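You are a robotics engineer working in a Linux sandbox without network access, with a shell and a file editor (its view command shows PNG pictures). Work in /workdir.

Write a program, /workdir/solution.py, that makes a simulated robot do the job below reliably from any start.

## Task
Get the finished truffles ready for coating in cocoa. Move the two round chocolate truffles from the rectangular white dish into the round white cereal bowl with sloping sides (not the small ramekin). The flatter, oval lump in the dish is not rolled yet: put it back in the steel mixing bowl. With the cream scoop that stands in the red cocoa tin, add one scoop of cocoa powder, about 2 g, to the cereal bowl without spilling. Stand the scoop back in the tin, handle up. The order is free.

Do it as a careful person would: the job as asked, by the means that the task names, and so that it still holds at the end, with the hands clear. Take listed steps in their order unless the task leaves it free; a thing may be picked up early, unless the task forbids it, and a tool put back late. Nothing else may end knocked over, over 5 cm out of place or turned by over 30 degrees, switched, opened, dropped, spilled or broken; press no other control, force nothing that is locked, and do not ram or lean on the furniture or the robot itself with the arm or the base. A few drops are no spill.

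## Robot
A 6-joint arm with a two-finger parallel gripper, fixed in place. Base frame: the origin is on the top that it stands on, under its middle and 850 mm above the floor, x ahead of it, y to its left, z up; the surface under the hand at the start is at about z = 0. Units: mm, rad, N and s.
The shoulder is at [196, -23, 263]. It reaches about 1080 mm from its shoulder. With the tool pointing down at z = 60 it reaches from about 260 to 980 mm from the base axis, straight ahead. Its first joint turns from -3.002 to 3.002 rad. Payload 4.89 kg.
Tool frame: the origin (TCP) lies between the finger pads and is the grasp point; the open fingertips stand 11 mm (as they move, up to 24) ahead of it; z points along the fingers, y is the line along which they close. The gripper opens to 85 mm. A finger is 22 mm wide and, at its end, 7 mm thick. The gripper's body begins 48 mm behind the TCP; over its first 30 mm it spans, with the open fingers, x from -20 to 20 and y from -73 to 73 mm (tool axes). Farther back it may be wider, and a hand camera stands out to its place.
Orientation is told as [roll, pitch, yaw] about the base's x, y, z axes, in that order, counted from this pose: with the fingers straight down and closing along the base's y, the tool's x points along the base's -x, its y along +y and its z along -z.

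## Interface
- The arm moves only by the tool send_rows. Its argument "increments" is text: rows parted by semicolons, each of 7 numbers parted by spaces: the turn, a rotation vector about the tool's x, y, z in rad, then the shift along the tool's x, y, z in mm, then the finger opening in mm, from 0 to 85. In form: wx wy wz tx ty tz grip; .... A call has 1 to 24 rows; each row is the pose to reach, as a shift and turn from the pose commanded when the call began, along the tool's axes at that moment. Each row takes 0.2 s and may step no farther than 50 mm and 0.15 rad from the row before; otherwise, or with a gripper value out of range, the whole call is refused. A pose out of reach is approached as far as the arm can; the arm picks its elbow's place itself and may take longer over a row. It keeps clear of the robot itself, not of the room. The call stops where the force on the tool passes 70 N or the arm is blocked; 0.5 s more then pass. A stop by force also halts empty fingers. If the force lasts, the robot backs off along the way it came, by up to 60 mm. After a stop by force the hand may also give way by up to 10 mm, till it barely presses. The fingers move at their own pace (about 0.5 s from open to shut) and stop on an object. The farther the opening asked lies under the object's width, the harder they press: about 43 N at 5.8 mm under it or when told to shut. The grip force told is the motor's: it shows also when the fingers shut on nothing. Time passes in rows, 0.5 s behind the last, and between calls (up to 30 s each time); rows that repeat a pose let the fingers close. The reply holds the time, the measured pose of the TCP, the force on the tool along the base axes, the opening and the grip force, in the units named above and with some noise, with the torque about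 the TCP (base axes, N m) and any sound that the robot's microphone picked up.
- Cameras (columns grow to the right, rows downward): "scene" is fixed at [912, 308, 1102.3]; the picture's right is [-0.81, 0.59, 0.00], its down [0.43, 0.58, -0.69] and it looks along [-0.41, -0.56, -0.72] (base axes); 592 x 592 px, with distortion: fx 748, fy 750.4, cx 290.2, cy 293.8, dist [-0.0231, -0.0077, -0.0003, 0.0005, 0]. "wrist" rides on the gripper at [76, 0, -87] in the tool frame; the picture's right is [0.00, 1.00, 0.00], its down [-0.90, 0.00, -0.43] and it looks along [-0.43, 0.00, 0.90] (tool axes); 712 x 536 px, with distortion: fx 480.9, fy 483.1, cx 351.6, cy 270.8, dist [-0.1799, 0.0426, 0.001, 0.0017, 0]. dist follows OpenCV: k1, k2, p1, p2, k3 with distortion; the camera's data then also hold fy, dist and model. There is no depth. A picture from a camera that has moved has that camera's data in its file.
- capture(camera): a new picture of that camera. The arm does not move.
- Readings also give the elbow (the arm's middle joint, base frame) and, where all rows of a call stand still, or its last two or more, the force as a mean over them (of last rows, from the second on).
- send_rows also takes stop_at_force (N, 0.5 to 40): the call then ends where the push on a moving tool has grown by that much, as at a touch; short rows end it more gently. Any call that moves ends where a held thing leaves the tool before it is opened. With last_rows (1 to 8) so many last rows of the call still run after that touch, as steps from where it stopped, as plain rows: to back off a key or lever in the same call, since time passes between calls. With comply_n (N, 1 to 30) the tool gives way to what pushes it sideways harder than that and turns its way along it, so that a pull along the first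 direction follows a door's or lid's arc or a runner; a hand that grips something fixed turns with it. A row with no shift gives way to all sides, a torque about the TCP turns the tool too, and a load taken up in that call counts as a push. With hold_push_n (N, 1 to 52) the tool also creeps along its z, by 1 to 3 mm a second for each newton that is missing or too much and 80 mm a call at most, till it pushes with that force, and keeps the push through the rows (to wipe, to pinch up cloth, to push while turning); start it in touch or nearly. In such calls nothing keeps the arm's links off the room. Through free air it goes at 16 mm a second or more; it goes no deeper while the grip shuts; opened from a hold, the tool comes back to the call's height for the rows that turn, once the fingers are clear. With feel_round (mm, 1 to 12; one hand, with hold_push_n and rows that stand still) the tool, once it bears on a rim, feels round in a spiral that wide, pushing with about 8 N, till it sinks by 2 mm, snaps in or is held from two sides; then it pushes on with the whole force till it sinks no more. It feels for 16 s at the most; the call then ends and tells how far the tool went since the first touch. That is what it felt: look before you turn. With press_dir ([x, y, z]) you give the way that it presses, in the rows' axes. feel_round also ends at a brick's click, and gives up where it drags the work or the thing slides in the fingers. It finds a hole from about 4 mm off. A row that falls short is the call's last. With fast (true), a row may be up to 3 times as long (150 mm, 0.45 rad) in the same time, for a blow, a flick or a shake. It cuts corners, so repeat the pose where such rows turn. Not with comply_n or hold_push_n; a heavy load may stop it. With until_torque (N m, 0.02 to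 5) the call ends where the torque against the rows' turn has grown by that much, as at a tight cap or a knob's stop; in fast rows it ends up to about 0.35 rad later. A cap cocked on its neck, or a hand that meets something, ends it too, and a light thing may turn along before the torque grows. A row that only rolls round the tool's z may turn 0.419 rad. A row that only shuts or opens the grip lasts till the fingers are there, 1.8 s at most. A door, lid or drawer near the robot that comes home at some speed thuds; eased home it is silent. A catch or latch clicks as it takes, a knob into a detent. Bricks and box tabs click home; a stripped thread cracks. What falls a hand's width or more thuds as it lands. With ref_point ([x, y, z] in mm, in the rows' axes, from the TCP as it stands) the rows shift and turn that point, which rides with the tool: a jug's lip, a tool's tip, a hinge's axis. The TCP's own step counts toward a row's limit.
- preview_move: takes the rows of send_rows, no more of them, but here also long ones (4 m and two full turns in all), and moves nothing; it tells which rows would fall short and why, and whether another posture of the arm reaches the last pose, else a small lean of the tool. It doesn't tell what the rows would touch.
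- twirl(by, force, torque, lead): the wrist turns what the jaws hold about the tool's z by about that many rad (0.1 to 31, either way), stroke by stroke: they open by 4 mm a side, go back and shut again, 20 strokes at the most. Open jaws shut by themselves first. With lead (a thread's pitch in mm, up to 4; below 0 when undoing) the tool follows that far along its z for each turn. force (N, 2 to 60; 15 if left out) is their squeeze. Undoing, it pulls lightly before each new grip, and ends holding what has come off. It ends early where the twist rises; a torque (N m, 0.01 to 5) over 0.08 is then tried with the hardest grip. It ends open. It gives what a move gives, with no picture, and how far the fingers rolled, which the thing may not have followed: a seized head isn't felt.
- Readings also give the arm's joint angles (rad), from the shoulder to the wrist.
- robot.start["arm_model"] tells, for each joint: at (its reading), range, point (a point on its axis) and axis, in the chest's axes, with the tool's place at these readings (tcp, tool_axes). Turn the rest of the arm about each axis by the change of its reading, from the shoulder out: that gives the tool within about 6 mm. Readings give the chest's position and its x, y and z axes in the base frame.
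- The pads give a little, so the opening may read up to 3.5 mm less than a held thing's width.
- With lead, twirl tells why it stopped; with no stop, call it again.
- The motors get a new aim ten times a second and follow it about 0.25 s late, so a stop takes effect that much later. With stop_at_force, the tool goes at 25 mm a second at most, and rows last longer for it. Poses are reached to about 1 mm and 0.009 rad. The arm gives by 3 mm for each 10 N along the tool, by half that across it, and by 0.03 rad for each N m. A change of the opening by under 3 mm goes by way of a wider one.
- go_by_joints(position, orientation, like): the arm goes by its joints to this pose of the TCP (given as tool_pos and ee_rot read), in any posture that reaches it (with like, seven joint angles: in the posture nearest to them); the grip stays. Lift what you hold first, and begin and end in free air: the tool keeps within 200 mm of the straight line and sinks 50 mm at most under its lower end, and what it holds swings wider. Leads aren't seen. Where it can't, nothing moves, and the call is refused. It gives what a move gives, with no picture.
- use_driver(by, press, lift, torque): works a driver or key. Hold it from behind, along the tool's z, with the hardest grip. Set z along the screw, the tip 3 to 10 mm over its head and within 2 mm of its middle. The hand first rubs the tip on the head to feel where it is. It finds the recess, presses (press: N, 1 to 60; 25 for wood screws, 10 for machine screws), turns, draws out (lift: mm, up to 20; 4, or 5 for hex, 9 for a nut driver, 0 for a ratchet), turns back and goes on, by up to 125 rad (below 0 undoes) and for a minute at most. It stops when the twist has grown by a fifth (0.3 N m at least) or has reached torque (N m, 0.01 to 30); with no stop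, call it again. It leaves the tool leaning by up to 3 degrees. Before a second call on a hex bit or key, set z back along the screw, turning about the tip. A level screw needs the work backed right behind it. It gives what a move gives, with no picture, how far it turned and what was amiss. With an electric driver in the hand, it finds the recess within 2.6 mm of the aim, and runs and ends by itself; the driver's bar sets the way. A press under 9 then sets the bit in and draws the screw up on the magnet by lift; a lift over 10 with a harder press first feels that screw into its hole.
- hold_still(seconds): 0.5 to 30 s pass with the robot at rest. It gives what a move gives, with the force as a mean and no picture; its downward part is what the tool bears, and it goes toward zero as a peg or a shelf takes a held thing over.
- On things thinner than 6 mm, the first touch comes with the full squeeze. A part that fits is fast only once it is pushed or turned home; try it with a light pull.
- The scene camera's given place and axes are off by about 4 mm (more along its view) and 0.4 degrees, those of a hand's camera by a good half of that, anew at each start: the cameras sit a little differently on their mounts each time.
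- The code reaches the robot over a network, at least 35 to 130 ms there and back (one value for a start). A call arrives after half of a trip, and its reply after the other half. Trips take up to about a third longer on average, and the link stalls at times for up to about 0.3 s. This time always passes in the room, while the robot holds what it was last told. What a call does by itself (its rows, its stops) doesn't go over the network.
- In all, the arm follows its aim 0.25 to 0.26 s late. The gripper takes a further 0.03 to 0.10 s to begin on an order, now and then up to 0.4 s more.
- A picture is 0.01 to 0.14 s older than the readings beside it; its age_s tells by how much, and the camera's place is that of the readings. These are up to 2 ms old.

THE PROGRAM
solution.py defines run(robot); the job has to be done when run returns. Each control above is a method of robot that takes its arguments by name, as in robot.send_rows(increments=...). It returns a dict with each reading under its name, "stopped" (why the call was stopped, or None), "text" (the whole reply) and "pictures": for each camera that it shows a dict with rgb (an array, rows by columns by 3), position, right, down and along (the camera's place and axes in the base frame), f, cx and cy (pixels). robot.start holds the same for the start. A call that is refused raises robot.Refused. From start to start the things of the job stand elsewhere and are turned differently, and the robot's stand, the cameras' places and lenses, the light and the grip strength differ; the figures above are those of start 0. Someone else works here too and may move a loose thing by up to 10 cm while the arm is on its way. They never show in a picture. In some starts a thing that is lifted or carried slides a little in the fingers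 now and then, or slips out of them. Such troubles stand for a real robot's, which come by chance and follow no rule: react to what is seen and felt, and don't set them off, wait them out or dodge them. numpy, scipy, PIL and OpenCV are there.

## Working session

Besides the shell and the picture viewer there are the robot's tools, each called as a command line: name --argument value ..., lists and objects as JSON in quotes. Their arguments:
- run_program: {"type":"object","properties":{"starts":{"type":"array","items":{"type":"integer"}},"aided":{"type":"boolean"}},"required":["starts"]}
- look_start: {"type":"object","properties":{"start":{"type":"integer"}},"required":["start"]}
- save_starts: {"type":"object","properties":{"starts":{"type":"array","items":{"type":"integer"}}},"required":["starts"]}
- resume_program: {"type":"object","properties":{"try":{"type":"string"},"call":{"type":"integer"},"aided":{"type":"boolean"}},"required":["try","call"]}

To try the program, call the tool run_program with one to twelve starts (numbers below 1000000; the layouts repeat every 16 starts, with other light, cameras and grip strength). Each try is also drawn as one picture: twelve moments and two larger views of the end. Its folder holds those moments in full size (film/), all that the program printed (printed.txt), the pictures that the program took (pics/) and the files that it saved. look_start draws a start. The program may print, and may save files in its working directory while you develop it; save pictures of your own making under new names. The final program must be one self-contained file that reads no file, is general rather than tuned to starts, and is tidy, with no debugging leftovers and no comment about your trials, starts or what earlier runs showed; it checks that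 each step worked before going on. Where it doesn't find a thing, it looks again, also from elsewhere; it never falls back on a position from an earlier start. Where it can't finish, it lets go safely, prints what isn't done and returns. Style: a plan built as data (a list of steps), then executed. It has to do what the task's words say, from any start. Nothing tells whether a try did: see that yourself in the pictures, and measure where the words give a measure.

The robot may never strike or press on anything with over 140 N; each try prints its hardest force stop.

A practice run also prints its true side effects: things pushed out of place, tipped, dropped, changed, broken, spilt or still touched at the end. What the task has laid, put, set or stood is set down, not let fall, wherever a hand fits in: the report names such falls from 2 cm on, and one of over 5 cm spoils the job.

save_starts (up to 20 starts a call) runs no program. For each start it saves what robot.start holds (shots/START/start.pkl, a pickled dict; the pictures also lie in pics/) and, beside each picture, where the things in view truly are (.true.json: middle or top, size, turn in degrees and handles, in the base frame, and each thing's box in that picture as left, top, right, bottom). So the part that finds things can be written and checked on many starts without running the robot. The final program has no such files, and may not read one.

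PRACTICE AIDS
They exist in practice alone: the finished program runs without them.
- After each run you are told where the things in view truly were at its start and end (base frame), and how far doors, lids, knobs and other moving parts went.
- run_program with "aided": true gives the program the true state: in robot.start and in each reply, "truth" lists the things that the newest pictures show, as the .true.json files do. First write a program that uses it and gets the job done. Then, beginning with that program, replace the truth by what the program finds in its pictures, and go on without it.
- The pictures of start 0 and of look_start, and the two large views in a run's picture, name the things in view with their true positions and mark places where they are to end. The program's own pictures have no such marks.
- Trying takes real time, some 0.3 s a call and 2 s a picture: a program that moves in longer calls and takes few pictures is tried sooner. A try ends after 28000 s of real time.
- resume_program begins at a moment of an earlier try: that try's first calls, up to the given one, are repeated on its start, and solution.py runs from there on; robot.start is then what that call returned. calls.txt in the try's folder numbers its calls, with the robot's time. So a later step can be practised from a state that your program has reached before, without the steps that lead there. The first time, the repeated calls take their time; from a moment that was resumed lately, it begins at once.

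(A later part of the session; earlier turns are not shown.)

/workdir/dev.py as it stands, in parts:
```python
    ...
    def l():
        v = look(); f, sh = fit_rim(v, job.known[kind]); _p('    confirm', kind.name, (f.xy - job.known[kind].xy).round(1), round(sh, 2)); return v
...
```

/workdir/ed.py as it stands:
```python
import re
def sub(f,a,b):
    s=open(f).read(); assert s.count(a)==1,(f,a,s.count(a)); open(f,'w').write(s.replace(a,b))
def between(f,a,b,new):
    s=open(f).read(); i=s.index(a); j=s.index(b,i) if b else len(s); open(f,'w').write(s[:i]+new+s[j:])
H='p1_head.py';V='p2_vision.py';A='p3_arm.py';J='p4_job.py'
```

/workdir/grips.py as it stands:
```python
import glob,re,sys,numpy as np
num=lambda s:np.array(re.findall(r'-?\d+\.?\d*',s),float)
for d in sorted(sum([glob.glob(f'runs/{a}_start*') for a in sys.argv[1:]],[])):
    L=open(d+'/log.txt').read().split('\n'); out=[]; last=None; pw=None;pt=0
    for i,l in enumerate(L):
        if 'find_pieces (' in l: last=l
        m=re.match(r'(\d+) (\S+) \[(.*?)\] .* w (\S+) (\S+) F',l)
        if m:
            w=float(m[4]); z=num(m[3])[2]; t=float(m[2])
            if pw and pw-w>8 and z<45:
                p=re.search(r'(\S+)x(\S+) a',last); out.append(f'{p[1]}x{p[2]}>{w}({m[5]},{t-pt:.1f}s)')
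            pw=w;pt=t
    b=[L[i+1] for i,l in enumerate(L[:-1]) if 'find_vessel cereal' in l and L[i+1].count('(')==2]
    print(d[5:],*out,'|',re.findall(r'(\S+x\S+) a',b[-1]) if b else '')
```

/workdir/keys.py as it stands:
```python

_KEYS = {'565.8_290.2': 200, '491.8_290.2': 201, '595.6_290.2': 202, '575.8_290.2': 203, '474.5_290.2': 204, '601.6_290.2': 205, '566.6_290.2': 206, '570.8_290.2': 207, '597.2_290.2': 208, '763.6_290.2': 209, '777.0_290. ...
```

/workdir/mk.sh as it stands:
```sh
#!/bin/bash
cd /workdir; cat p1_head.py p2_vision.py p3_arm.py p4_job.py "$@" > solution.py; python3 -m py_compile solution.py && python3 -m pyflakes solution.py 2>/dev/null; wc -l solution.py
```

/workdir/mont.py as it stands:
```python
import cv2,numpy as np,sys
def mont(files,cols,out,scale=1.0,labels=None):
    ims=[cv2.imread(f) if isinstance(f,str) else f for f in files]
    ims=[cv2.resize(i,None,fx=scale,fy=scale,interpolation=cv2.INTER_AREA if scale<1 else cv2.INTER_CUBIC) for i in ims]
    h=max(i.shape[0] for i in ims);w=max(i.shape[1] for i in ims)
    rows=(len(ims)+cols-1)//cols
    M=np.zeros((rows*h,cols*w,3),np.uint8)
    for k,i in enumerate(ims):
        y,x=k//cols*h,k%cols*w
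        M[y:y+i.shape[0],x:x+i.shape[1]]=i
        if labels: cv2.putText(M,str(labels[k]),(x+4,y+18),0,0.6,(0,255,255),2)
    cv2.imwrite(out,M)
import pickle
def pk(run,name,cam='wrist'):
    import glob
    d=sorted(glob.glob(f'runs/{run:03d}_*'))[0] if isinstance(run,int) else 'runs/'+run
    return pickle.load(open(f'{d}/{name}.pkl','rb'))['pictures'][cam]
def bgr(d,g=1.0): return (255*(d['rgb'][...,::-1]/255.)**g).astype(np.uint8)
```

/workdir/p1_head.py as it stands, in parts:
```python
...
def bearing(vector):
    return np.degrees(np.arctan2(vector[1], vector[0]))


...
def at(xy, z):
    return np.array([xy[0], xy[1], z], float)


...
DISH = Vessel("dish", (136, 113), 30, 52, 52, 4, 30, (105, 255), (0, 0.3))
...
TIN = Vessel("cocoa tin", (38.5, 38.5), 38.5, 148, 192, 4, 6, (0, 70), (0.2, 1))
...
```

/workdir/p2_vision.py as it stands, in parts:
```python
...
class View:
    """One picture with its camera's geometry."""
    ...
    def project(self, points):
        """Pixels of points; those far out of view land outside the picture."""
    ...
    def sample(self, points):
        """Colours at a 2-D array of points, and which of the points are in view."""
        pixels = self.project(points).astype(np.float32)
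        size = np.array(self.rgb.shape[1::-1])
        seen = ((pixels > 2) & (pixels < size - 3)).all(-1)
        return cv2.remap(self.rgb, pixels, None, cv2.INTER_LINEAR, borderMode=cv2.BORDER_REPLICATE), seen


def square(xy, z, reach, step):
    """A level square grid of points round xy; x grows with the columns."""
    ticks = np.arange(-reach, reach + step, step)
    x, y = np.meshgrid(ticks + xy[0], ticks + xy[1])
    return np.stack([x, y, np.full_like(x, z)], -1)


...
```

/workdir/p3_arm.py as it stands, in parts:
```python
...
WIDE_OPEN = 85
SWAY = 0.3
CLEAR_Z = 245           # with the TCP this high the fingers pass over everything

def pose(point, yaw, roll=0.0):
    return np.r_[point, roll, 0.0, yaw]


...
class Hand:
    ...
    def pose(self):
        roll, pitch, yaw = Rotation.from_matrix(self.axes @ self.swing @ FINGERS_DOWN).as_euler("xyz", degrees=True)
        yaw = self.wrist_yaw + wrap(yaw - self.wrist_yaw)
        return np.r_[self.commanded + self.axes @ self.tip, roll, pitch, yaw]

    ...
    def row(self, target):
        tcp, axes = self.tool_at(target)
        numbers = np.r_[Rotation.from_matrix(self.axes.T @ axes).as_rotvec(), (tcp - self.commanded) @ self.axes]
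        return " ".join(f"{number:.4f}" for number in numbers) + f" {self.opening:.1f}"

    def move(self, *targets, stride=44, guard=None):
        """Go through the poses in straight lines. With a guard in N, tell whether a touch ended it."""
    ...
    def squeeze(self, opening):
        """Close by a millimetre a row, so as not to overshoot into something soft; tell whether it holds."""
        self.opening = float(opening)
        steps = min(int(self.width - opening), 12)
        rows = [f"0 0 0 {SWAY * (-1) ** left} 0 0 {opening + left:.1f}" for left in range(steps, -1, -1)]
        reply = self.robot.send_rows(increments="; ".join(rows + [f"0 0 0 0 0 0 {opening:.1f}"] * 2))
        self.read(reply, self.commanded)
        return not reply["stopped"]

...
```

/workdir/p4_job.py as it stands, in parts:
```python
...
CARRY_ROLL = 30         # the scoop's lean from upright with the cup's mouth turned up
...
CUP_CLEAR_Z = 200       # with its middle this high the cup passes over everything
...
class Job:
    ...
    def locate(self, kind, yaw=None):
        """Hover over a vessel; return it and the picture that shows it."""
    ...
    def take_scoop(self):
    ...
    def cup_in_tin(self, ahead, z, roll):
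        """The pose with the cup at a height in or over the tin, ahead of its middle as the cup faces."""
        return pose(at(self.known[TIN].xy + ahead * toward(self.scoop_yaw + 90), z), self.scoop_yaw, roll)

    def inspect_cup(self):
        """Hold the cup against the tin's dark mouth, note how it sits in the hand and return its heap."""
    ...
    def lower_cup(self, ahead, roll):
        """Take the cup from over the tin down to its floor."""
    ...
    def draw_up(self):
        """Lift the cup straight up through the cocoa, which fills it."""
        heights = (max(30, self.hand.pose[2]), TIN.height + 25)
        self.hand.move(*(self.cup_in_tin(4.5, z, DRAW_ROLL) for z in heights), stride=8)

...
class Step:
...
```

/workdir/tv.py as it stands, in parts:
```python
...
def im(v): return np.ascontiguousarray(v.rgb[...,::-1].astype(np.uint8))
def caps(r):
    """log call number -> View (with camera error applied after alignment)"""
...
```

run_program --starts '[208,209,210,211,212,213,214,215,216]'

```text
start 208: the program ran to its end; ended at 394 s after 191 calls; force stops 0; side effects: none; picture: runs/020_start208/film.png
truly, at the start (base frame, mm): chocolate truffle middle [688.0, -537.0, 20.0]; cereal bowl middle [636.0, -379.0, 34.0], turned 5.0 degrees; chocolate truffle middle [683.0, -587.0, 21.0]; truffle mix lump middle [633.0, -636.0, 16.0]; steel mixing bowl middle [248.0, -574.0, 55.0], turned 81.0 degrees; cream scoop middle [507.0, -150.0, 96.0], turned 180.0 degrees; red cocoa tin middle [530.0, -150.0, 74.0], turned -90.0 degrees; sponge middle [330.0, 0.0, 16.0]; wooden spatula middle [367.0, -249.0, 85.0], turned 10.0 degrees
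truly, at the end (base frame, mm): chocolate truffle middle [638.0, -394.0, 23.0]; cereal bowl middle [636.0, -379.0, 34.0], turned 5.0 degrees; chocolate truffle middle [632.0, -361.0, 24.0]; truffle mix lump middle [245.0, -567.0, 40.0]; steel mixing bowl middle [248.0, -574.0, 55.0], turned 80.0 degrees; cream scoop middle [508.0, -150.0, 99.0], turned -179.0 degrees; red cocoa tin middle [530.0, -150.0, 74.0], turned -90.0 degrees; white ceramic dish middle [637.0, -624.0, 26.0], turned -91.0 degrees
dips: the arm did not reach its aim
Not done: dips

start 209: the program ran to its end; ended at 410 s after 205 calls; force stops 0; side effects: none; picture: runs/020_start209/film.png
truly, at the start (base frame, mm): chocolate truffle middle [688.0, -537.0, 20.0]; cereal bowl middle [686.0, -288.0, 34.0], turned -8.0 degrees; chocolate truffle middle [683.0, -587.0, 21.0]; truffle mix lump middle [633.0, -636.0, 16.0]; steel mixing bowl middle [280.0, -658.0, 55.0], turned 179.0 degrees; cream scoop middle [507.0, -150.0, 96.0], turned 180.0 degrees; red cocoa tin middle [530.0, -150.0, 74.0], turned -90.0 degrees; wooden spatula middle [367.0, -249.0, 85.0], turned 10.0 degrees; food processor bowl middle [333.0, -261.0, 73.0], turned -155.0 degrees; chocolate truffle mix middle [278.0, -661.0, 17.0]
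truly, at the end (base frame, mm): chocolate truffle middle [610.0, -342.0, 23.0]; cereal bowl middle [604.0, -327.0, 34.0], turned -12.0 degrees; chocolate truffle middle [598.0, -310.0, 24.0]; truffle mix lump middle [278.0, -657.0, 39.0]; steel mixing bowl middle [280.0, -658.0, 55.0], turned 179.0 degrees; cream scoop middle [507.0, -152.0, 99.0], turned -178.0 degrees; red cocoa tin middle [530.0, -150.0, 74.0], turned -90.0 degrees; white ceramic dish middle [637.0, -624.0, 26.0], turned -91.0 degrees
move the first truffle to the cereal bowl: the cereal bowl is not where it was
dips: the arm did not reach its aim
Not done: dips

start 210: the program ran to its end; ended at 463 s after 215 calls; force stops 0; side effects: none; picture: runs/020_start210/film.png
truly, at the start (base frame, mm): chocolate truffle middle [688.0, -488.0, 20.0]; cereal bowl middle [628.0, -304.0, 34.0], turned -97.0 degrees; chocolate truffle middle [683.0, -538.0, 21.0]; truffle mix lump middle [633.0, -586.0, 16.0]; steel mixing bowl middle [151.0, -516.0, 55.0], turned 85.0 degrees; cream scoop middle [507.0, -100.0, 96.0], turned 180.0 degrees; red cocoa tin middle [530.0, -100.0, 74.0], turned -90.0 degrees; wooden spatula middle [366.0, -199.0, 85.0], turned 10.0 degrees; food processor bowl middle [333.0, -211.0, 73.0], turned -155.0 degrees; chocolate truffle mix middle [148.0, -514.0, 17.0]
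truly, at the end (base frame, mm): chocolate truffle middle [643.0, -238.0, 23.0]; cereal bowl middle [635.0, -223.0, 34.0], turned -96.0 degrees; chocolate truffle middle [628.0, -207.0, 24.0]; steel mixing bowl middle [151.0, -516.0, 55.0], turned 85.0 degrees; cream scoop middle [511.0, -99.0, 98.0], turned -177.0 degrees; red cocoa tin middle [530.0, -100.0, 74.0], turned -90.0 degrees; white ceramic dish middle [637.0, -574.0, 26.0], turned -92.0 degrees
All done.

start 211: the program ran to its end; ended at 408 s after 199 calls; force stops 0; side effects: none; picture: runs/020_start211/film.png
truly, at the start (base frame, mm): chocolate truffle middle [688.0, -537.0, 20.0]; cereal bowl middle [684.0, -234.0, 34.0], turned -177.0 degrees; chocolate truffle middle [683.0, -587.0, 21.0]; truffle mix lump middle [633.0, -636.0, 16.0]; steel mixing bowl middle [342.0, -577.0, 55.0], turned 94.0 degrees; cream scoop middle [507.0, -150.0, 96.0], turned 180.0 degrees; red cocoa tin middle [530.0, -150.0, 74.0], turned -90.0 degrees; wooden spatula middle [367.0, -249.0, 85.0], turned 10.0 degrees; food processor bowl middle [333.0, -261.0, 73.0], turned -155.0 degrees
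truly, at the end (base frame, mm): chocolate truffle middle [692.0, -246.0, 23.0]; cereal bowl middle [684.0, -234.0, 34.0], turned -177.0 degrees; chocolate truffle middle [674.0, -217.0, 24.0]; truffle mix lump middle [340.0, -576.0, 40.0]; steel mixing bowl middle [342.0, -577.0, 55.0], turned 94.0 degrees; cream scoop middle [507.0, -150.0, 98.0], turned 177.0 degrees; red cocoa tin middle [530.0, -150.0, 74.0], turned -90.0 degrees; white ceramic dish middle [637.0, -624.0, 26.0], turned -91.0 degrees; chocolate truffle mix middle [339.0, -575.0, 16.0]
dips: the arm did not reach its aim
Not done: dips

start 212: the program ran to its end; ended at 462 s after 211 calls; force stops 0; side effects: none; picture: runs/020_start212/film.png
truly, at the start (base frame, mm): chocolate truffle middle [688.0, -437.0, 20.0]; cereal bowl middle [634.0, -244.0, 34.0], turned -19.0 degrees; chocolate truffle middle [683.0, -487.0, 21.0]; truffle mix lump middle [633.0, -536.0, 16.0]; steel mixing bowl middle [161.0, -498.0, 55.0], turned -23.0 degrees; cream scoop middle [507.0, -50.0, 96.0], turned 180.0 degrees; red cocoa tin middle [530.0, -50.0, 74.0], turned -90.0 degrees; cocoa tin top [530.0, -50.0, 4.0], turned -90.0 degrees; wooden spatula middle [367.0, -149.0, 85.0], turned 10.0 degrees; food processor bowl middle [333.0, -161.0, 73.0], turned -155.0 degrees
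truly, at the end (base frame, mm): chocolate truffle middle [628.0, -227.0, 23.0]; cereal bowl middle [634.0, -244.0, 34.0], turned -19.0 degrees; chocolate truffle middle [640.0, -260.0, 24.0]; truffle mix lump middle [162.0, -499.0, 40.0]; steel mixing bowl middle [161.0, -498.0, 55.0], turned -23.0 degrees; cream scoop middle [508.0, -50.0, 99.0], turned -176.0 degrees; red cocoa tin middle [530.0, -50.0, 74.0], turned -90.0 degrees; white ceramic dish middle [637.0, -524.0, 26.0], turned -91.0 degrees
All done.

start 213: the program ran to its end; ended at 457 s after 212 calls; force stops 0; side effects: none; picture: runs/020_start213/film.png
truly, at the start (base frame, mm): chocolate truffle middle [688.0, -438.0, 20.0]; cereal bowl middle [647.0, -232.0, 34.0], turned 53.0 degrees; chocolate truffle middle [683.0, -488.0, 21.0]; truffle mix lump middle [633.0, -536.0, 16.0]; steel mixing bowl middle [304.0, -524.0, 55.0], turned 94.0 degrees; cream scoop middle [507.0, -50.0, 96.0], turned 180.0 degrees; red cocoa tin middle [530.0, -50.0, 74.0], turned -90.0 degrees; wooden spatula middle [366.0, -149.0, 85.0], turned 10.0 degrees; food processor bowl middle [333.0, -161.0, 73.0], turned -155.0 degrees; sponge middle [330.0, 100.0, 16.0]
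truly, at the end (base frame, mm): chocolate truffle middle [654.0, -246.0, 23.0]; cereal bowl middle [647.0, -232.0, 34.0], turned 53.0 degrees; chocolate truffle middle [639.0, -216.0, 24.0]; truffle mix lump middle [305.0, -532.0, 39.0]; steel mixing bowl middle [304.0, -524.0, 55.0], turned 94.0 degrees; cream scoop middle [509.0, -50.0, 98.0], turned 180.0 degrees; red cocoa tin middle [530.0, -50.0, 74.0], turned -90.0 degrees; white ceramic dish middle [637.0, -524.0, 26.0], turned -92.0 degrees; chocolate truffle mix middle [301.0, -523.0, 16.0]
All done.

start 214: the program ran to its end; ended at 458 s after 213 calls; force stops 0; side effects: none; picture: runs/020_start214/film.png
truly, at the start (base frame, mm): chocolate truffle middle [688.0, -487.0, 20.0]; cereal bowl middle [662.0, -291.0, 34.0], turned -153.0 degrees; chocolate truffle middle [683.0, -537.0, 21.0]; truffle mix lump middle [633.0, -586.0, 16.0]; steel mixing bowl middle [161.0, -523.0, 55.0], turned 172.0 degrees; cream scoop middle [507.0, -100.0, 96.0], turned 180.0 degrees; red cocoa tin middle [530.0, -100.0, 74.0], turned -90.0 degrees; wooden spatula middle [367.0, -199.0, 85.0], turned 10.0 degrees; food processor bowl middle [333.0, -211.0, 73.0], turned -155.0 degrees; white ceramic dish middle [637.0, -574.0, 26.0], turned -91.0 degrees
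truly, at the end (base frame, mm): chocolate truffle middle [656.0, -275.0, 23.0]; cereal bowl middle [662.0, -291.0, 34.0], turned -153.0 degrees; chocolate truffle middle [668.0, -309.0, 24.0]; truffle mix lump middle [158.0, -529.0, 40.0]; steel mixing bowl middle [161.0, -523.0, 55.0], turned 172.0 degrees; cream scoop middle [508.0, -99.0, 98.0], turned 179.0 degrees; red cocoa tin middle [530.0, -100.0, 74.0], turned -90.0 degrees; white ceramic dish middle [637.0, -574.0, 26.0], turned -91.0 degrees
All done.

start 215: the program ran to its end; ended at 467 s after 213 calls; force stops 0; side effects: none; picture: runs/020_start215/film.png
truly, at the start (base frame, mm): chocolate truffle middle [688.0, -488.0, 20.0]; cereal bowl middle [589.0, -316.0, 34.0], turned -106.0 degrees; chocolate truffle middle [683.0, -538.0, 21.0]; truffle mix lump middle [633.0, -586.0, 16.0]; steel mixing bowl middle [169.0, -560.0, 55.0], turned 145.0 degrees; cream scoop middle [507.0, -100.0, 96.0], turned 180.0 degrees; red cocoa tin middle [530.0, -100.0, 74.0], turned -90.0 degrees
truly, at the end (base frame, mm): chocolate truffle middle [582.0, -299.0, 23.0]; cereal bowl middle [589.0, -316.0, 34.0], turned -106.0 degrees; chocolate truffle middle [595.0, -332.0, 24.0]; truffle mix lump middle [179.0, -573.0, 37.0]; steel mixing bowl middle [169.0, -560.0, 55.0], turned 145.0 degrees; cream scoop middle [507.0, -99.0, 99.0], turned 175.0 degrees; red cocoa tin middle [530.0, -100.0, 74.0], turned -90.0 degrees; white ceramic dish middle [637.0, -574.0, 26.0], turned -92.0 degrees
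All done.

start 216: the program ran to its end; ended at 398 s after 190 calls; force stops 0; side effects: none; picture: runs/020_start216/film.png
truly, at the start (base frame, mm): chocolate truffle middle [688.0, -537.0, 20.0]; cereal bowl middle [612.0, -327.0, 34.0], turned -156.0 degrees; chocolate truffle middle [683.0, -587.0, 21.0]; truffle mix lump middle [633.0, -636.0, 16.0]; steel mixing bowl middle [247.0, -613.0, 55.0], turned 6.0 degrees; cream scoop middle [507.0, -150.0, 96.0], turned 180.0 degrees; red cocoa tin middle [530.0, -150.0, 74.0], turned -90.0 degrees; wooden spatula middle [367.0, -249.0, 85.0], turned 10.0 degrees; food processor bowl middle [333.0, -261.0, 73.0], turned -155.0 degrees
truly, at the end (base frame, mm): chocolate truffle middle [619.0, -342.0, 23.0]; cereal bowl middle [613.0, -326.0, 34.0], turned -157.0 degrees; chocolate truffle middle [608.0, -308.0, 24.0]; steel mixing bowl middle [247.0, -613.0, 55.0], turned 6.0 degrees; cream scoop middle [510.0, -150.0, 97.0], turned -179.0 degrees; red cocoa tin middle [530.0, -150.0, 74.0], turned -90.0 degrees; white ceramic dish middle [637.0, -624.0, 26.0], turned -91.0 degrees
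dips: the arm did not reach its aim
Not done: dips
```

```bash
cd /workdir; cat > dips.py <<'EOF'
from tv import *
from mont import mont
from dose import num
import re
o=[];o2=[];l=[];R=[]
for d in sorted(glob.glob(f'runs/{sys.argv[1]}_start*')):
    C=caps(d[5:]); v=C[max(C)]; D=json.load(open(d+'/d.json')); row=[]
    for e in D[:5]:
        xy=np.array(e['xy']); g=square(xy,8,34,0.5); c,_=v.sample(g); q=c/np.percentile(c.reshape(-1,3),75,axis=0)
        m=(q[...,1]<0.84*q[...,0])&(q[...,0]<0.85)|(q[...,0]<0.28); e['area']=m.sum()/4
        o.append(c[...,::-1].astype(np.uint8)); l.append('%d %d'%(e['heap'],e['area']))
        p,ps=pickle.load(open(f'{d}/cup{e["k"]}.pkl','rb')); s=View(p); x,y=s.project(ps[:3]).astype(int)
        o2.append(cv2.resize(im(s)[y-23:y+23,x-23:x+23],(137,137),interpolation=cv2.INTER_CUBIC)); R.append(e); row.append((int(e['heap']),int(e['area'])))
    for k in range(len(D),5): o.append(o[-1]*0); o2.append(o[-1]); l.append('')
    print(d[14:],'v',D[0]['v'],row)
n=len(o)//5
mont(sum([o[5*i:5*i+5]+o2[5*i:5*i+5] for i in range(n)],[]),10,'v/a.png',0.9,sum([l[5*i:5*i+5]+['']*5 for i in range(n)],[]))
for name,S in [('first',[e for e in R if e['k']==0])]+[(k,[e for e in R if e['k'] and e['v']==k]) for k in range(3)]:
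    a=[e['area'] for e in S]
    if a: print(name,len(S),np.mean(a).round(),np.std(a).round())
print(np.corrcoef([e['area'] for e in R],[e['heap'] for e in R])[0,1])
EOF
python3 dips.py 020; sed -i "s/\] \.\* w (\\\\S+) (\\\\S+) F/] .* w (\\\\S+) (\\\\S+) F/; s/>{w}(/>{l.split(\" c \")[-1].split()[0]}:{w}(/" grips.py; python3 grips.py 020
```

```text
208 v 2 [(216, 528), (0, 0), (0, 0)]
209 v 0 [(211, 483), (0, 0), (40, 0)]
210 v 1 [(125, 414), (0, 0), (21, 0), (43, 1), (0, 0)]
211 v 2 [(187, 479), (0, 0), (0, 0)]
212 v 0 [(181, 642), (0, 0), (0, 0), (0, 0), (85, 0)]
213 v 1 [(178, 529), (0, 0), (22, 0), (0, 0), (45, 0)]
214 v 2 [(197, 676), (0, 0), (0, 0), (0, 0), (4, 0)]
215 v 0 [(162, 651), (0, 0), (45, 0), (0, 0), (51, 0)]
216 v 1 [(148, 489), (26, 0), (0, 0)]
first 9 544.0 86.0
0 10 0.0 0.0
1 10 0.0 0.0
2 8 0.0 0.0
0.9425235806890705
020_start208 43.7x29.7>24.7:25.7(1.0,4.5s) 31.5x30.8>26.8:26.9(0.5,4.7s) 32.7x32.0>28.0:27.5(1.6,4.5s) | ['33.8x28.9', '30.9x28.8']
020_start209 43.8x29.6>24.7:24.7(1.2,4.3s) 32.4x30.4>26.5:27.2(0.5,4.5s) 32.8x32.2>28.2:25.8(1.2,4.9s) | ['35.9x27.5', '42.0x27.4']
020_start210 43.9x29.9>24.9:25.5(1.1,4.5s) 32.1x30.6>26.7:27.0(1.3,4.7s) 32.8x32.1>28.1:28.3(0.9,4.8s) | ['33.8x30.0', '41.6x26.0']
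020_start211 43.9x29.7>24.7:25.0(0.3,5.3s) 31.8x30.8>26.8:26.6(1.5,3.9s) 33.2x31.9>28.0:28.9(0.9,4.7s) | ['34.3x30.1', '49.6x33.5']
020_start212 44.3x29.9>24.9:25.6(0.7,4.4s) 32.8x31.9>28.0:28.1(1.0,4.3s) 31.9x31.1>27.9:28.0(0.4,4.1s) | ['36.2x30.1', '35.3x29.8']
020_start213 42.6x28.1>23.1:22.1(1.5,4.9s) 32.2x30.5>26.8:26.5(1.3,3.9s) 32.9x32.0>28.0:29.0(0.9,4.3s) | ['33.6x30.2', '35.0x27.7']
020_start214 43.9x29.9>24.9:25.2(1.2,4.5s) 32.6x32.1>28.2:26.8(1.6,5.3s) 31.8x31.0>27.8:28.2(0.4,4.7s) | ['35.8x28.5', '30.8x30.4']
020_start215 44.1x30.1>25.1:25.0(1.0,4.1s) 33.0x31.7>27.8:27.9(0.9,4.6s) 31.9x31.2>27.8:27.9(0.3,4.6s) | ['37.9x28.7', '31.1x30.5']
020_start216 44.1x29.9>24.9:25.1(1.4,4.7s) 31.8x30.8>26.8:26.8(0.7,5.0s) 33.1x31.7>27.7:28.2(1.0,4.5s) | ['33.8x30.5', '34.1x28.1']
```

View /workdir/v/a.png

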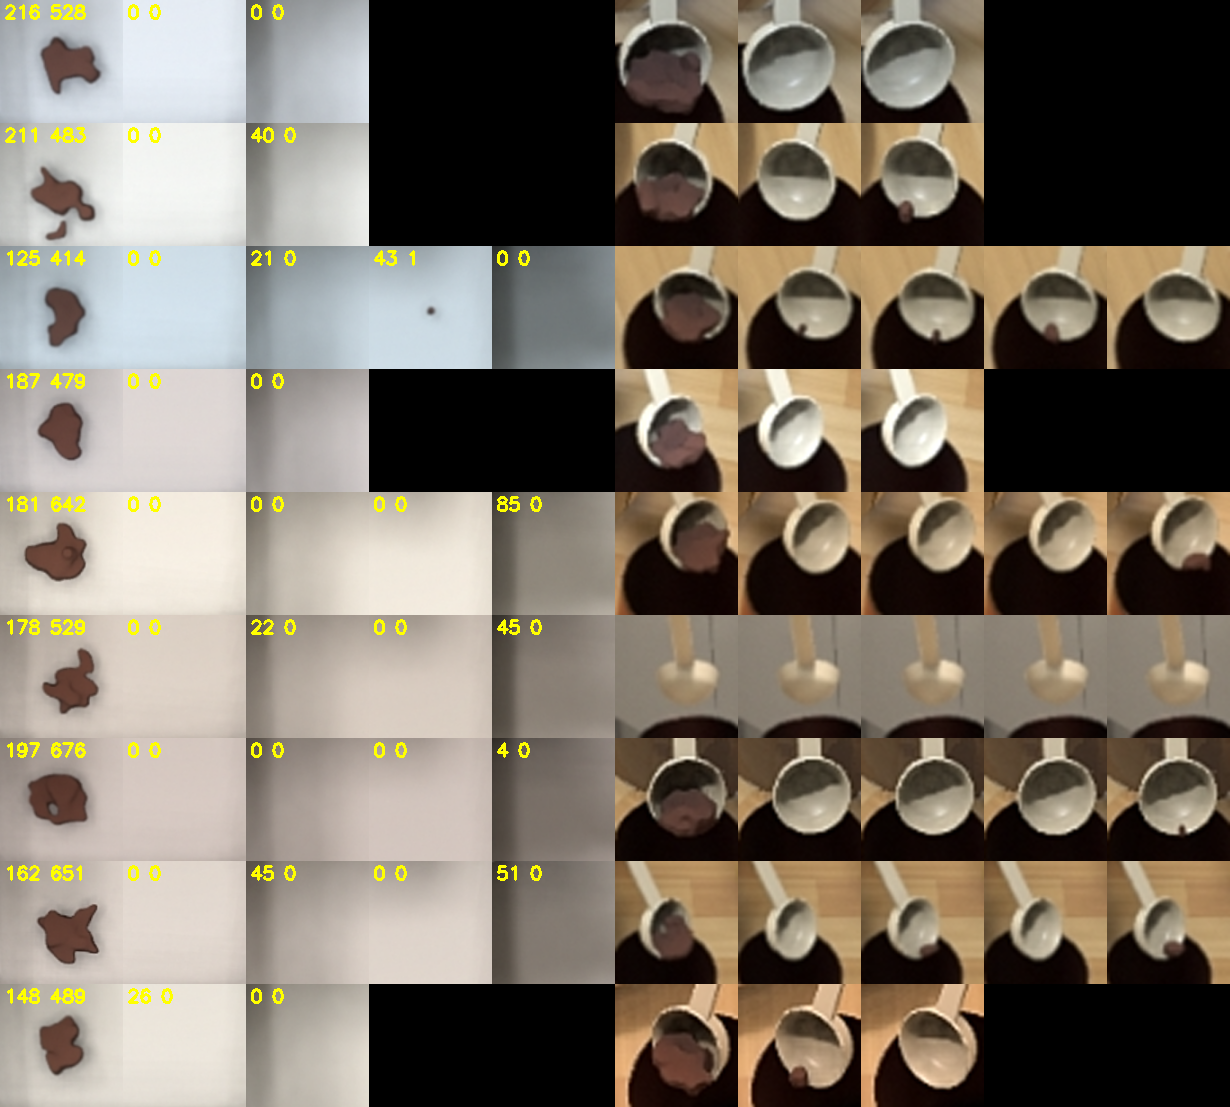

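```bash
cd /workdir; python3 - <<'EOF'
from ed import *
sub(A,'SWAY = 0.3\n','')
sub(A,'''        rows = [f"0 0 0 {SWAY * (-1) ** left} 0 0 {opening + left:.1f}" for left in range(steps, -1, -1)]
        reply = self.robot.send_rows(increments="; ".join(rows + [f"0 0 0 0 0 0 {opening:.1f}"] * 2))
''','''        rows = (f"0 0 0 0 0 0 {opening + max(left, 0):.1f}" for left in range(steps, -3, -1))
        reply = self.robot.send_rows(increments="; ".join(rows))
''')
EOF
cat > dev_dip.py <<'EOF'

def _dips(job):
    h = job.hand; out = []; dish, _ = job.locate(DISH); v = _case(job) % 3
    for k, off in enumerate([(-52, -40), (-52, 22), (-52, 80), (40, -62)]):
        if k == 0: job.take_scoop(); job.draw_up(); yaw0 = job.scoop_yaw
        else:
            if v == 2: job.scoop_yaw = yaw0 + (90, 0, 90)[k - 1]
            job.locate(TIN, job.scoop_yaw); job.inspect_cup(); job.lower_cup(-8, 6); z = h.pose[2] + 1
            if v == 1: h.move(job.cup_in_tin(22, z, 21), job.cup_in_tin(22, z + 15, 24), job.cup_in_tin(-10, z + 25, 6), job.cup_in_tin(-10, z, 5), stride=5)
            h.move(job.cup_in_tin(22, z, 21), stride=4)
            h.move(job.cup_in_tin(22, z + 35, 28), job.cup_in_tin(12, 110, 28), job.cup_in_tin(4.5, 173, 28), stride=8)
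            import pickle; pickle.dump((h.robot.capture(camera='scene')['pictures']['scene'], h.pose), open(f'pre{k}.pkl', 'wb'))
        heap = job.inspect_cup()
        h.move(job.cup_in_tin(4.5, CUP_CLEAR_Z, CARRY_ROLL), stride=10)
        h.move(pose(at(job.known[TIN].xy, CUP_CLEAR_Z), -40, 35), stride=16)
        import pickle; pickle.dump((h.robot.capture(camera='scene')['pictures']['scene'], h.pose), open(f'cup{k}.pkl', 'wb'))
        xy = dish.xy + off; yaw = bearing(xy) - 5
        h.move(pose(at(xy, 170), yaw, 30), pose(at(xy, 69), yaw, 30), stride=16)
        h.move(pose(at(xy, 69), yaw, -45), stride=16); h.robot.hold_still(seconds=0.5)
        h.move(pose(at(xy, 69), yaw, 30), pose(at(xy, 170), yaw, 30), stride=20)
        out.append(dict(k=k, v=v, heap=float(heap), xy=list(xy))); json.dump(out, open('d.json', 'w'))
def _case(job):
    p = job.robot.start['pictures']['scene']; return _KEYS['%.1f_%.1f' % (p['f'], p['cx'])] - 200
def _see(job): job.locate(DISH)
PLAN = PLAN[:2] + [Step('dips', _dips, attempts=1), PLAN[8], Step('see', _see)]
EOF
./mk.sh dev.py keys.py dev_dip.py
```

```text
1160 solution.py
```

run_program --starts '[201,203,205,210,212,214]'

```text
start 201: the program ran to its end; ended at 322 s after 127 calls; force stops 0; side effects: none; picture: runs/021_start201/film.png
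truly, at the start (base frame, mm): chocolate truffle middle [688.0, -487.0, 20.0]; cereal bowl middle [635.0, -264.0, 34.0], turned -164.0 degrees; chocolate truffle middle [683.0, -537.0, 21.0]; truffle mix lump middle [633.0, -586.0, 16.0]; steel mixing bowl middle [320.0, -583.0, 55.0], turned 89.0 degrees; cream scoop middle [507.0, -100.0, 96.0], turned 180.0 degrees; red cocoa tin middle [530.0, -100.0, 74.0], turned -90.0 degrees; wooden spatula middle [367.0, -199.0, 85.0], turned 10.0 degrees; food processor bowl middle [333.0, -211.0, 73.0], turned -155.0 degrees; chocolate truffle mix middle [317.0, -581.0, 17.0]
truly, at the end (base frame, mm): chocolate truffle middle [688.0, -487.0, 20.0]; cereal bowl middle [635.0, -264.0, 34.0], turned -164.0 degrees; chocolate truffle middle [683.0, -537.0, 21.0]; truffle mix lump middle [633.0, -586.0, 16.0]; steel mixing bowl middle [320.0, -583.0, 55.0], turned 89.0 degrees; cream scoop middle [512.0, -101.0, 95.0], turned -175.0 degrees; red cocoa tin middle [530.0, -100.0, 74.0], turned -90.0 degrees; white ceramic dish middle [637.0, -574.0, 26.0], turned -91.0 degrees; chocolate truffle mix middle [317.0, -581.0, 17.0]
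dips: the arm did not reach its aim
recover: the arm did not reach its aim
Not done: dips

start 203: the program ran to its end; ended at 288 s after 116 calls; force stops 0; side effects: none; picture: runs/021_start203/film.png
truly, at the start (base frame, mm): chocolate truffle middle [688.0, -437.0, 20.0]; cereal bowl middle [667.0, -243.0, 34.0], turned 84.0 degrees; chocolate truffle middle [683.0, -487.0, 21.0]; truffle mix lump middle [633.0, -536.0, 16.0]; steel mixing bowl middle [285.0, -509.0, 55.0], turned -75.0 degrees; cream scoop middle [507.0, -50.0, 96.0], turned 180.0 degrees; red cocoa tin middle [530.0, -50.0, 74.0], turned -90.0 degrees; cocoa tin top [530.0, -50.0, 4.0], turned -90.0 degrees; wooden spatula middle [367.0, -149.0, 85.0], turned 10.0 degrees; food processor bowl middle [333.0, -161.0, 73.0], turned -155.0 degrees
truly, at the end (base frame, mm): chocolate truffle middle [688.0, -437.0, 20.0]; cereal bowl middle [667.0, -243.0, 34.0], turned 84.0 degrees; chocolate truffle middle [683.0, -487.0, 21.0]; truffle mix lump middle [633.0, -536.0, 16.0]; steel mixing bowl middle [285.0, -509.0, 55.0], turned -75.0 degrees; cream scoop middle [513.0, -51.0, 96.0], turned -179.0 degrees; red cocoa tin middle [530.0, -50.0, 74.0], turned -90.0 degrees; white ceramic dish middle [637.0, -524.0, 26.0], turned -91.0 degrees; chocolate truffle mix middle [288.0, -510.0, 17.0]
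All done.

start 205: the program ran to its end; ended at 379 s after 157 calls; force stops 0; side effects: none; picture: runs/021_start205/film.png
truly, at the start (base frame, mm): chocolate truffle middle [688.0, -488.0, 20.0]; cereal bowl middle [597.0, -264.0, 34.0], turned 133.0 degrees; chocolate truffle middle [683.0, -538.0, 21.0]; truffle mix lump middle [633.0, -586.0, 16.0]; steel mixing bowl middle [313.0, -552.0, 55.0], turned -67.0 degrees; cream scoop middle [507.0, -100.0, 96.0], turned 180.0 degrees; red cocoa tin middle [530.0, -100.0, 74.0], turned -90.0 degrees; cocoa tin top [530.0, -100.0, 4.0], turned -90.0 degrees; wooden spatula middle [366.0, -199.0, 85.0], turned 10.0 degrees
truly, at the end (base frame, mm): chocolate truffle middle [688.0, -488.0, 20.0]; cereal bowl middle [597.0, -264.0, 34.0], turned 133.0 degrees; chocolate truffle middle [683.0, -538.0, 21.0]; truffle mix lump middle [633.0, -586.0, 16.0]; steel mixing bowl middle [313.0, -552.0, 55.0], turned -67.0 degrees; cream scoop middle [530.0, -121.0, 95.0], turned -92.0 degrees; red cocoa tin middle [530.0, -100.0, 74.0], turned -90.0 degrees; white ceramic dish middle [637.0, -574.0, 26.0], turned -92.0 degrees; chocolate truffle mix middle [316.0, -553.0, 17.0]
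dips: the arm did not reach its aim
recover: the arm did not reach its aim
stand the scoop back in the tin: the arm did not reach its aim
stand the scoop back in the tin: the arm did not reach its aim
stand the scoop back in the tin: the arm did not reach its aim
stand the scoop back in the tin: the arm did not reach its aim
stand the scoop back in the tin: the arm did not reach its aim
Not done: dips; stand the scoop back in the tin

start 210: the program ran to its end; ended at 309 s after 125 calls; force stops 0; side effects: none; picture: runs/021_start210/film.png
truly, at the start (base frame, mm): chocolate truffle middle [688.0, -488.0, 20.0]; cereal bowl middle [628.0, -304.0, 34.0], turned -97.0 degrees; chocolate truffle middle [683.0, -538.0, 21.0]; truffle mix lump middle [633.0, -586.0, 16.0]; steel mixing bowl middle [151.0, -516.0, 55.0], turned 85.0 degrees; cream scoop middle [507.0, -100.0, 96.0], turned 180.0 degrees; red cocoa tin middle [530.0, -100.0, 74.0], turned -90.0 degrees; wooden spatula middle [366.0, -199.0, 85.0], turned 10.0 degrees; food processor bowl middle [333.0, -211.0, 73.0], turned -155.0 degrees; chocolate truffle mix middle [148.0, -514.0, 17.0]
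truly, at the end (base frame, mm): chocolate truffle middle [688.0, -488.0, 20.0]; cereal bowl middle [628.0, -304.0, 34.0], turned -97.0 degrees; chocolate truffle middle [683.0, -538.0, 21.0]; truffle mix lump middle [633.0, -586.0, 16.0]; steel mixing bowl middle [151.0, -516.0, 55.0], turned 85.0 degrees; cream scoop middle [513.0, -99.0, 96.0], turned -178.0 degrees; red cocoa tin middle [530.0, -100.0, 74.0], turned -90.0 degrees; white ceramic dish middle [637.0, -574.0, 26.0], turned -92.0 degrees
dips: the arm did not reach its aim
recover: the arm did not reach its aim
Not done: dips

start 212: the program ran to its end; ended at 292 s after 116 calls; force stops 0; side effects: none; picture: runs/021_start212/film.png
truly, at the start (base frame, mm): chocolate truffle middle [688.0, -437.0, 20.0]; cereal bowl middle [634.0, -244.0, 34.0], turned -19.0 degrees; chocolate truffle middle [683.0, -487.0, 21.0]; truffle mix lump middle [633.0, -536.0, 16.0]; steel mixing bowl middle [161.0, -498.0, 55.0], turned -23.0 degrees; cream scoop middle [507.0, -50.0, 96.0], turned 180.0 degrees; red cocoa tin middle [530.0, -50.0, 74.0], turned -90.0 degrees; cocoa tin top [530.0, -50.0, 4.0], turned -90.0 degrees; wooden spatula middle [367.0, -149.0, 85.0], turned 10.0 degrees; food processor bowl middle [333.0, -161.0, 73.0], turned -155.0 degrees
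truly, at the end (base frame, mm): chocolate truffle middle [688.0, -437.0, 20.0]; cereal bowl middle [634.0, -244.0, 34.0], turned -19.0 degrees; chocolate truffle middle [683.0, -487.0, 21.0]; truffle mix lump middle [633.0, -536.0, 16.0]; steel mixing bowl middle [161.0, -498.0, 55.0], turned -23.0 degrees; cream scoop middle [512.0, -50.0, 96.0], turned 176.0 degrees; red cocoa tin middle [530.0, -50.0, 74.0], turned -90.0 degrees; white ceramic dish middle [637.0, -524.0, 26.0], turned -91.0 degrees
All done.

start 214: the program ran to its end; ended at 290 s after 120 calls; force stops 0; side effects: none; picture: runs/021_start214/film.png
truly, at the start (base frame, mm): chocolate truffle middle [688.0, -487.0, 20.0]; cereal bowl middle [662.0, -291.0, 34.0], turned -153.0 degrees; chocolate truffle middle [683.0, -537.0, 21.0]; truffle mix lump middle [633.0, -586.0, 16.0]; steel mixing bowl middle [161.0, -523.0, 55.0], turned 172.0 degrees; cream scoop middle [507.0, -100.0, 96.0], turned 180.0 degrees; red cocoa tin middle [530.0, -100.0, 74.0], turned -90.0 degrees; wooden spatula middle [367.0, -199.0, 85.0], turned 10.0 degrees; food processor bowl middle [333.0, -211.0, 73.0], turned -155.0 degrees; white ceramic dish middle [637.0, -574.0, 26.0], turned -91.0 degrees
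truly, at the end (base frame, mm): chocolate truffle middle [688.0, -487.0, 20.0]; cereal bowl middle [662.0, -291.0, 34.0], turned -153.0 degrees; chocolate truffle middle [683.0, -537.0, 21.0]; truffle mix lump middle [633.0, -586.0, 16.0]; steel mixing bowl middle [161.0, -523.0, 55.0], turned 172.0 degrees; cream scoop middle [527.0, -118.0, 97.0], turned -94.0 degrees; red cocoa tin middle [530.0, -100.0, 74.0], turned -90.0 degrees; white ceramic dish middle [637.0, -574.0, 26.0], turned -91.0 degrees
dips: the arm did not reach its aim
recover: the arm did not reach its aim
Not done: dips
```

```bash
cd /workdir && sed -i "s/C=caps(d\[5:\]); v=C\[max(C)\]/C=caps(d[5:]); v=[v for v in C.values() if v.res and 'dish' in v.res[0]][-1]/; s/square(xy,8,34,0.5)/square(xy,8,30,0.44)/" dips.py && python3 dips.py 021; grep -B6 -A6 "== stand" runs/021_start205/log.txt | cut -c1-130
```

```text
201 v 1 [(150, 803), (142, 531), (46, 0)]
203 v 0 [(192, 470), (111, 141), (102, 0), (65, 8)]
205 v 2 [(185, 809), (59, 0), (153, 179)]
210 v 1 [(112, 534), (131, 411), (105, 16)]
212 v 0 [(154, 823), (158, 102), (68, 0), (0, 0)]
214 v 2 [(177, 511), (51, 150), (78, 166)]
first 6 659.0 154.0
0 6 42.0 58.0
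1 4 240.0 236.0
2 4 124.0 72.0
0.7167475604775213
91 230.1 [467.3, -174.3, 330.6] [ 35.3  -0.7 -40.1] c 0.0 w 8.4 35.6 F [0.6, 0.0, -0.3] rows 12  
92 capture scene
93 235.6 [557.7, -500.1, 316.8] [ 31.9  -0.7 -45.7] c 0.0 w 8.4 35.7 F [0.4, 0.1, 0.4] rows 24  
94 238.6 [608.4, -671.2, 309.1] [ 30.2  -0.6 -48.3] c 0.0 w 8.4 36.0 F [-0.2, -0.5, -0.4] rows 22  
95 239.7 [608.5, -671.1, 309.1] [ 30.2  -0.6 -48.3] c 0.0 w 8.4 35.7 F [1.0, -0.9, 0.8] rows 3  
96 240.7 [607.4, -670.2, 318.9] [ 30.2  -0.9 -48.5] c 0.0 w 8.4 35.0 F [-0.3, 0.1, -0.6] rows 5  
== stand the scoop back in the tin
97 241.7 [607.7, -668.8, 327.8] [ 30.1  -1.2 -48.7] c 0.0 w 8.4 36.3 F [0.7, -0.3, 0.1] rows 24  
98 capture wrist
    find_vessel None
99 242.6 [607.3, -668.0, 333.2] [ 30.1  -1.4 -48.8] c 0.0 w 8.4 35.3 F [1.1, 0.2, -0.5] rows 24  
100 capture wrist
    find_vessel None
```

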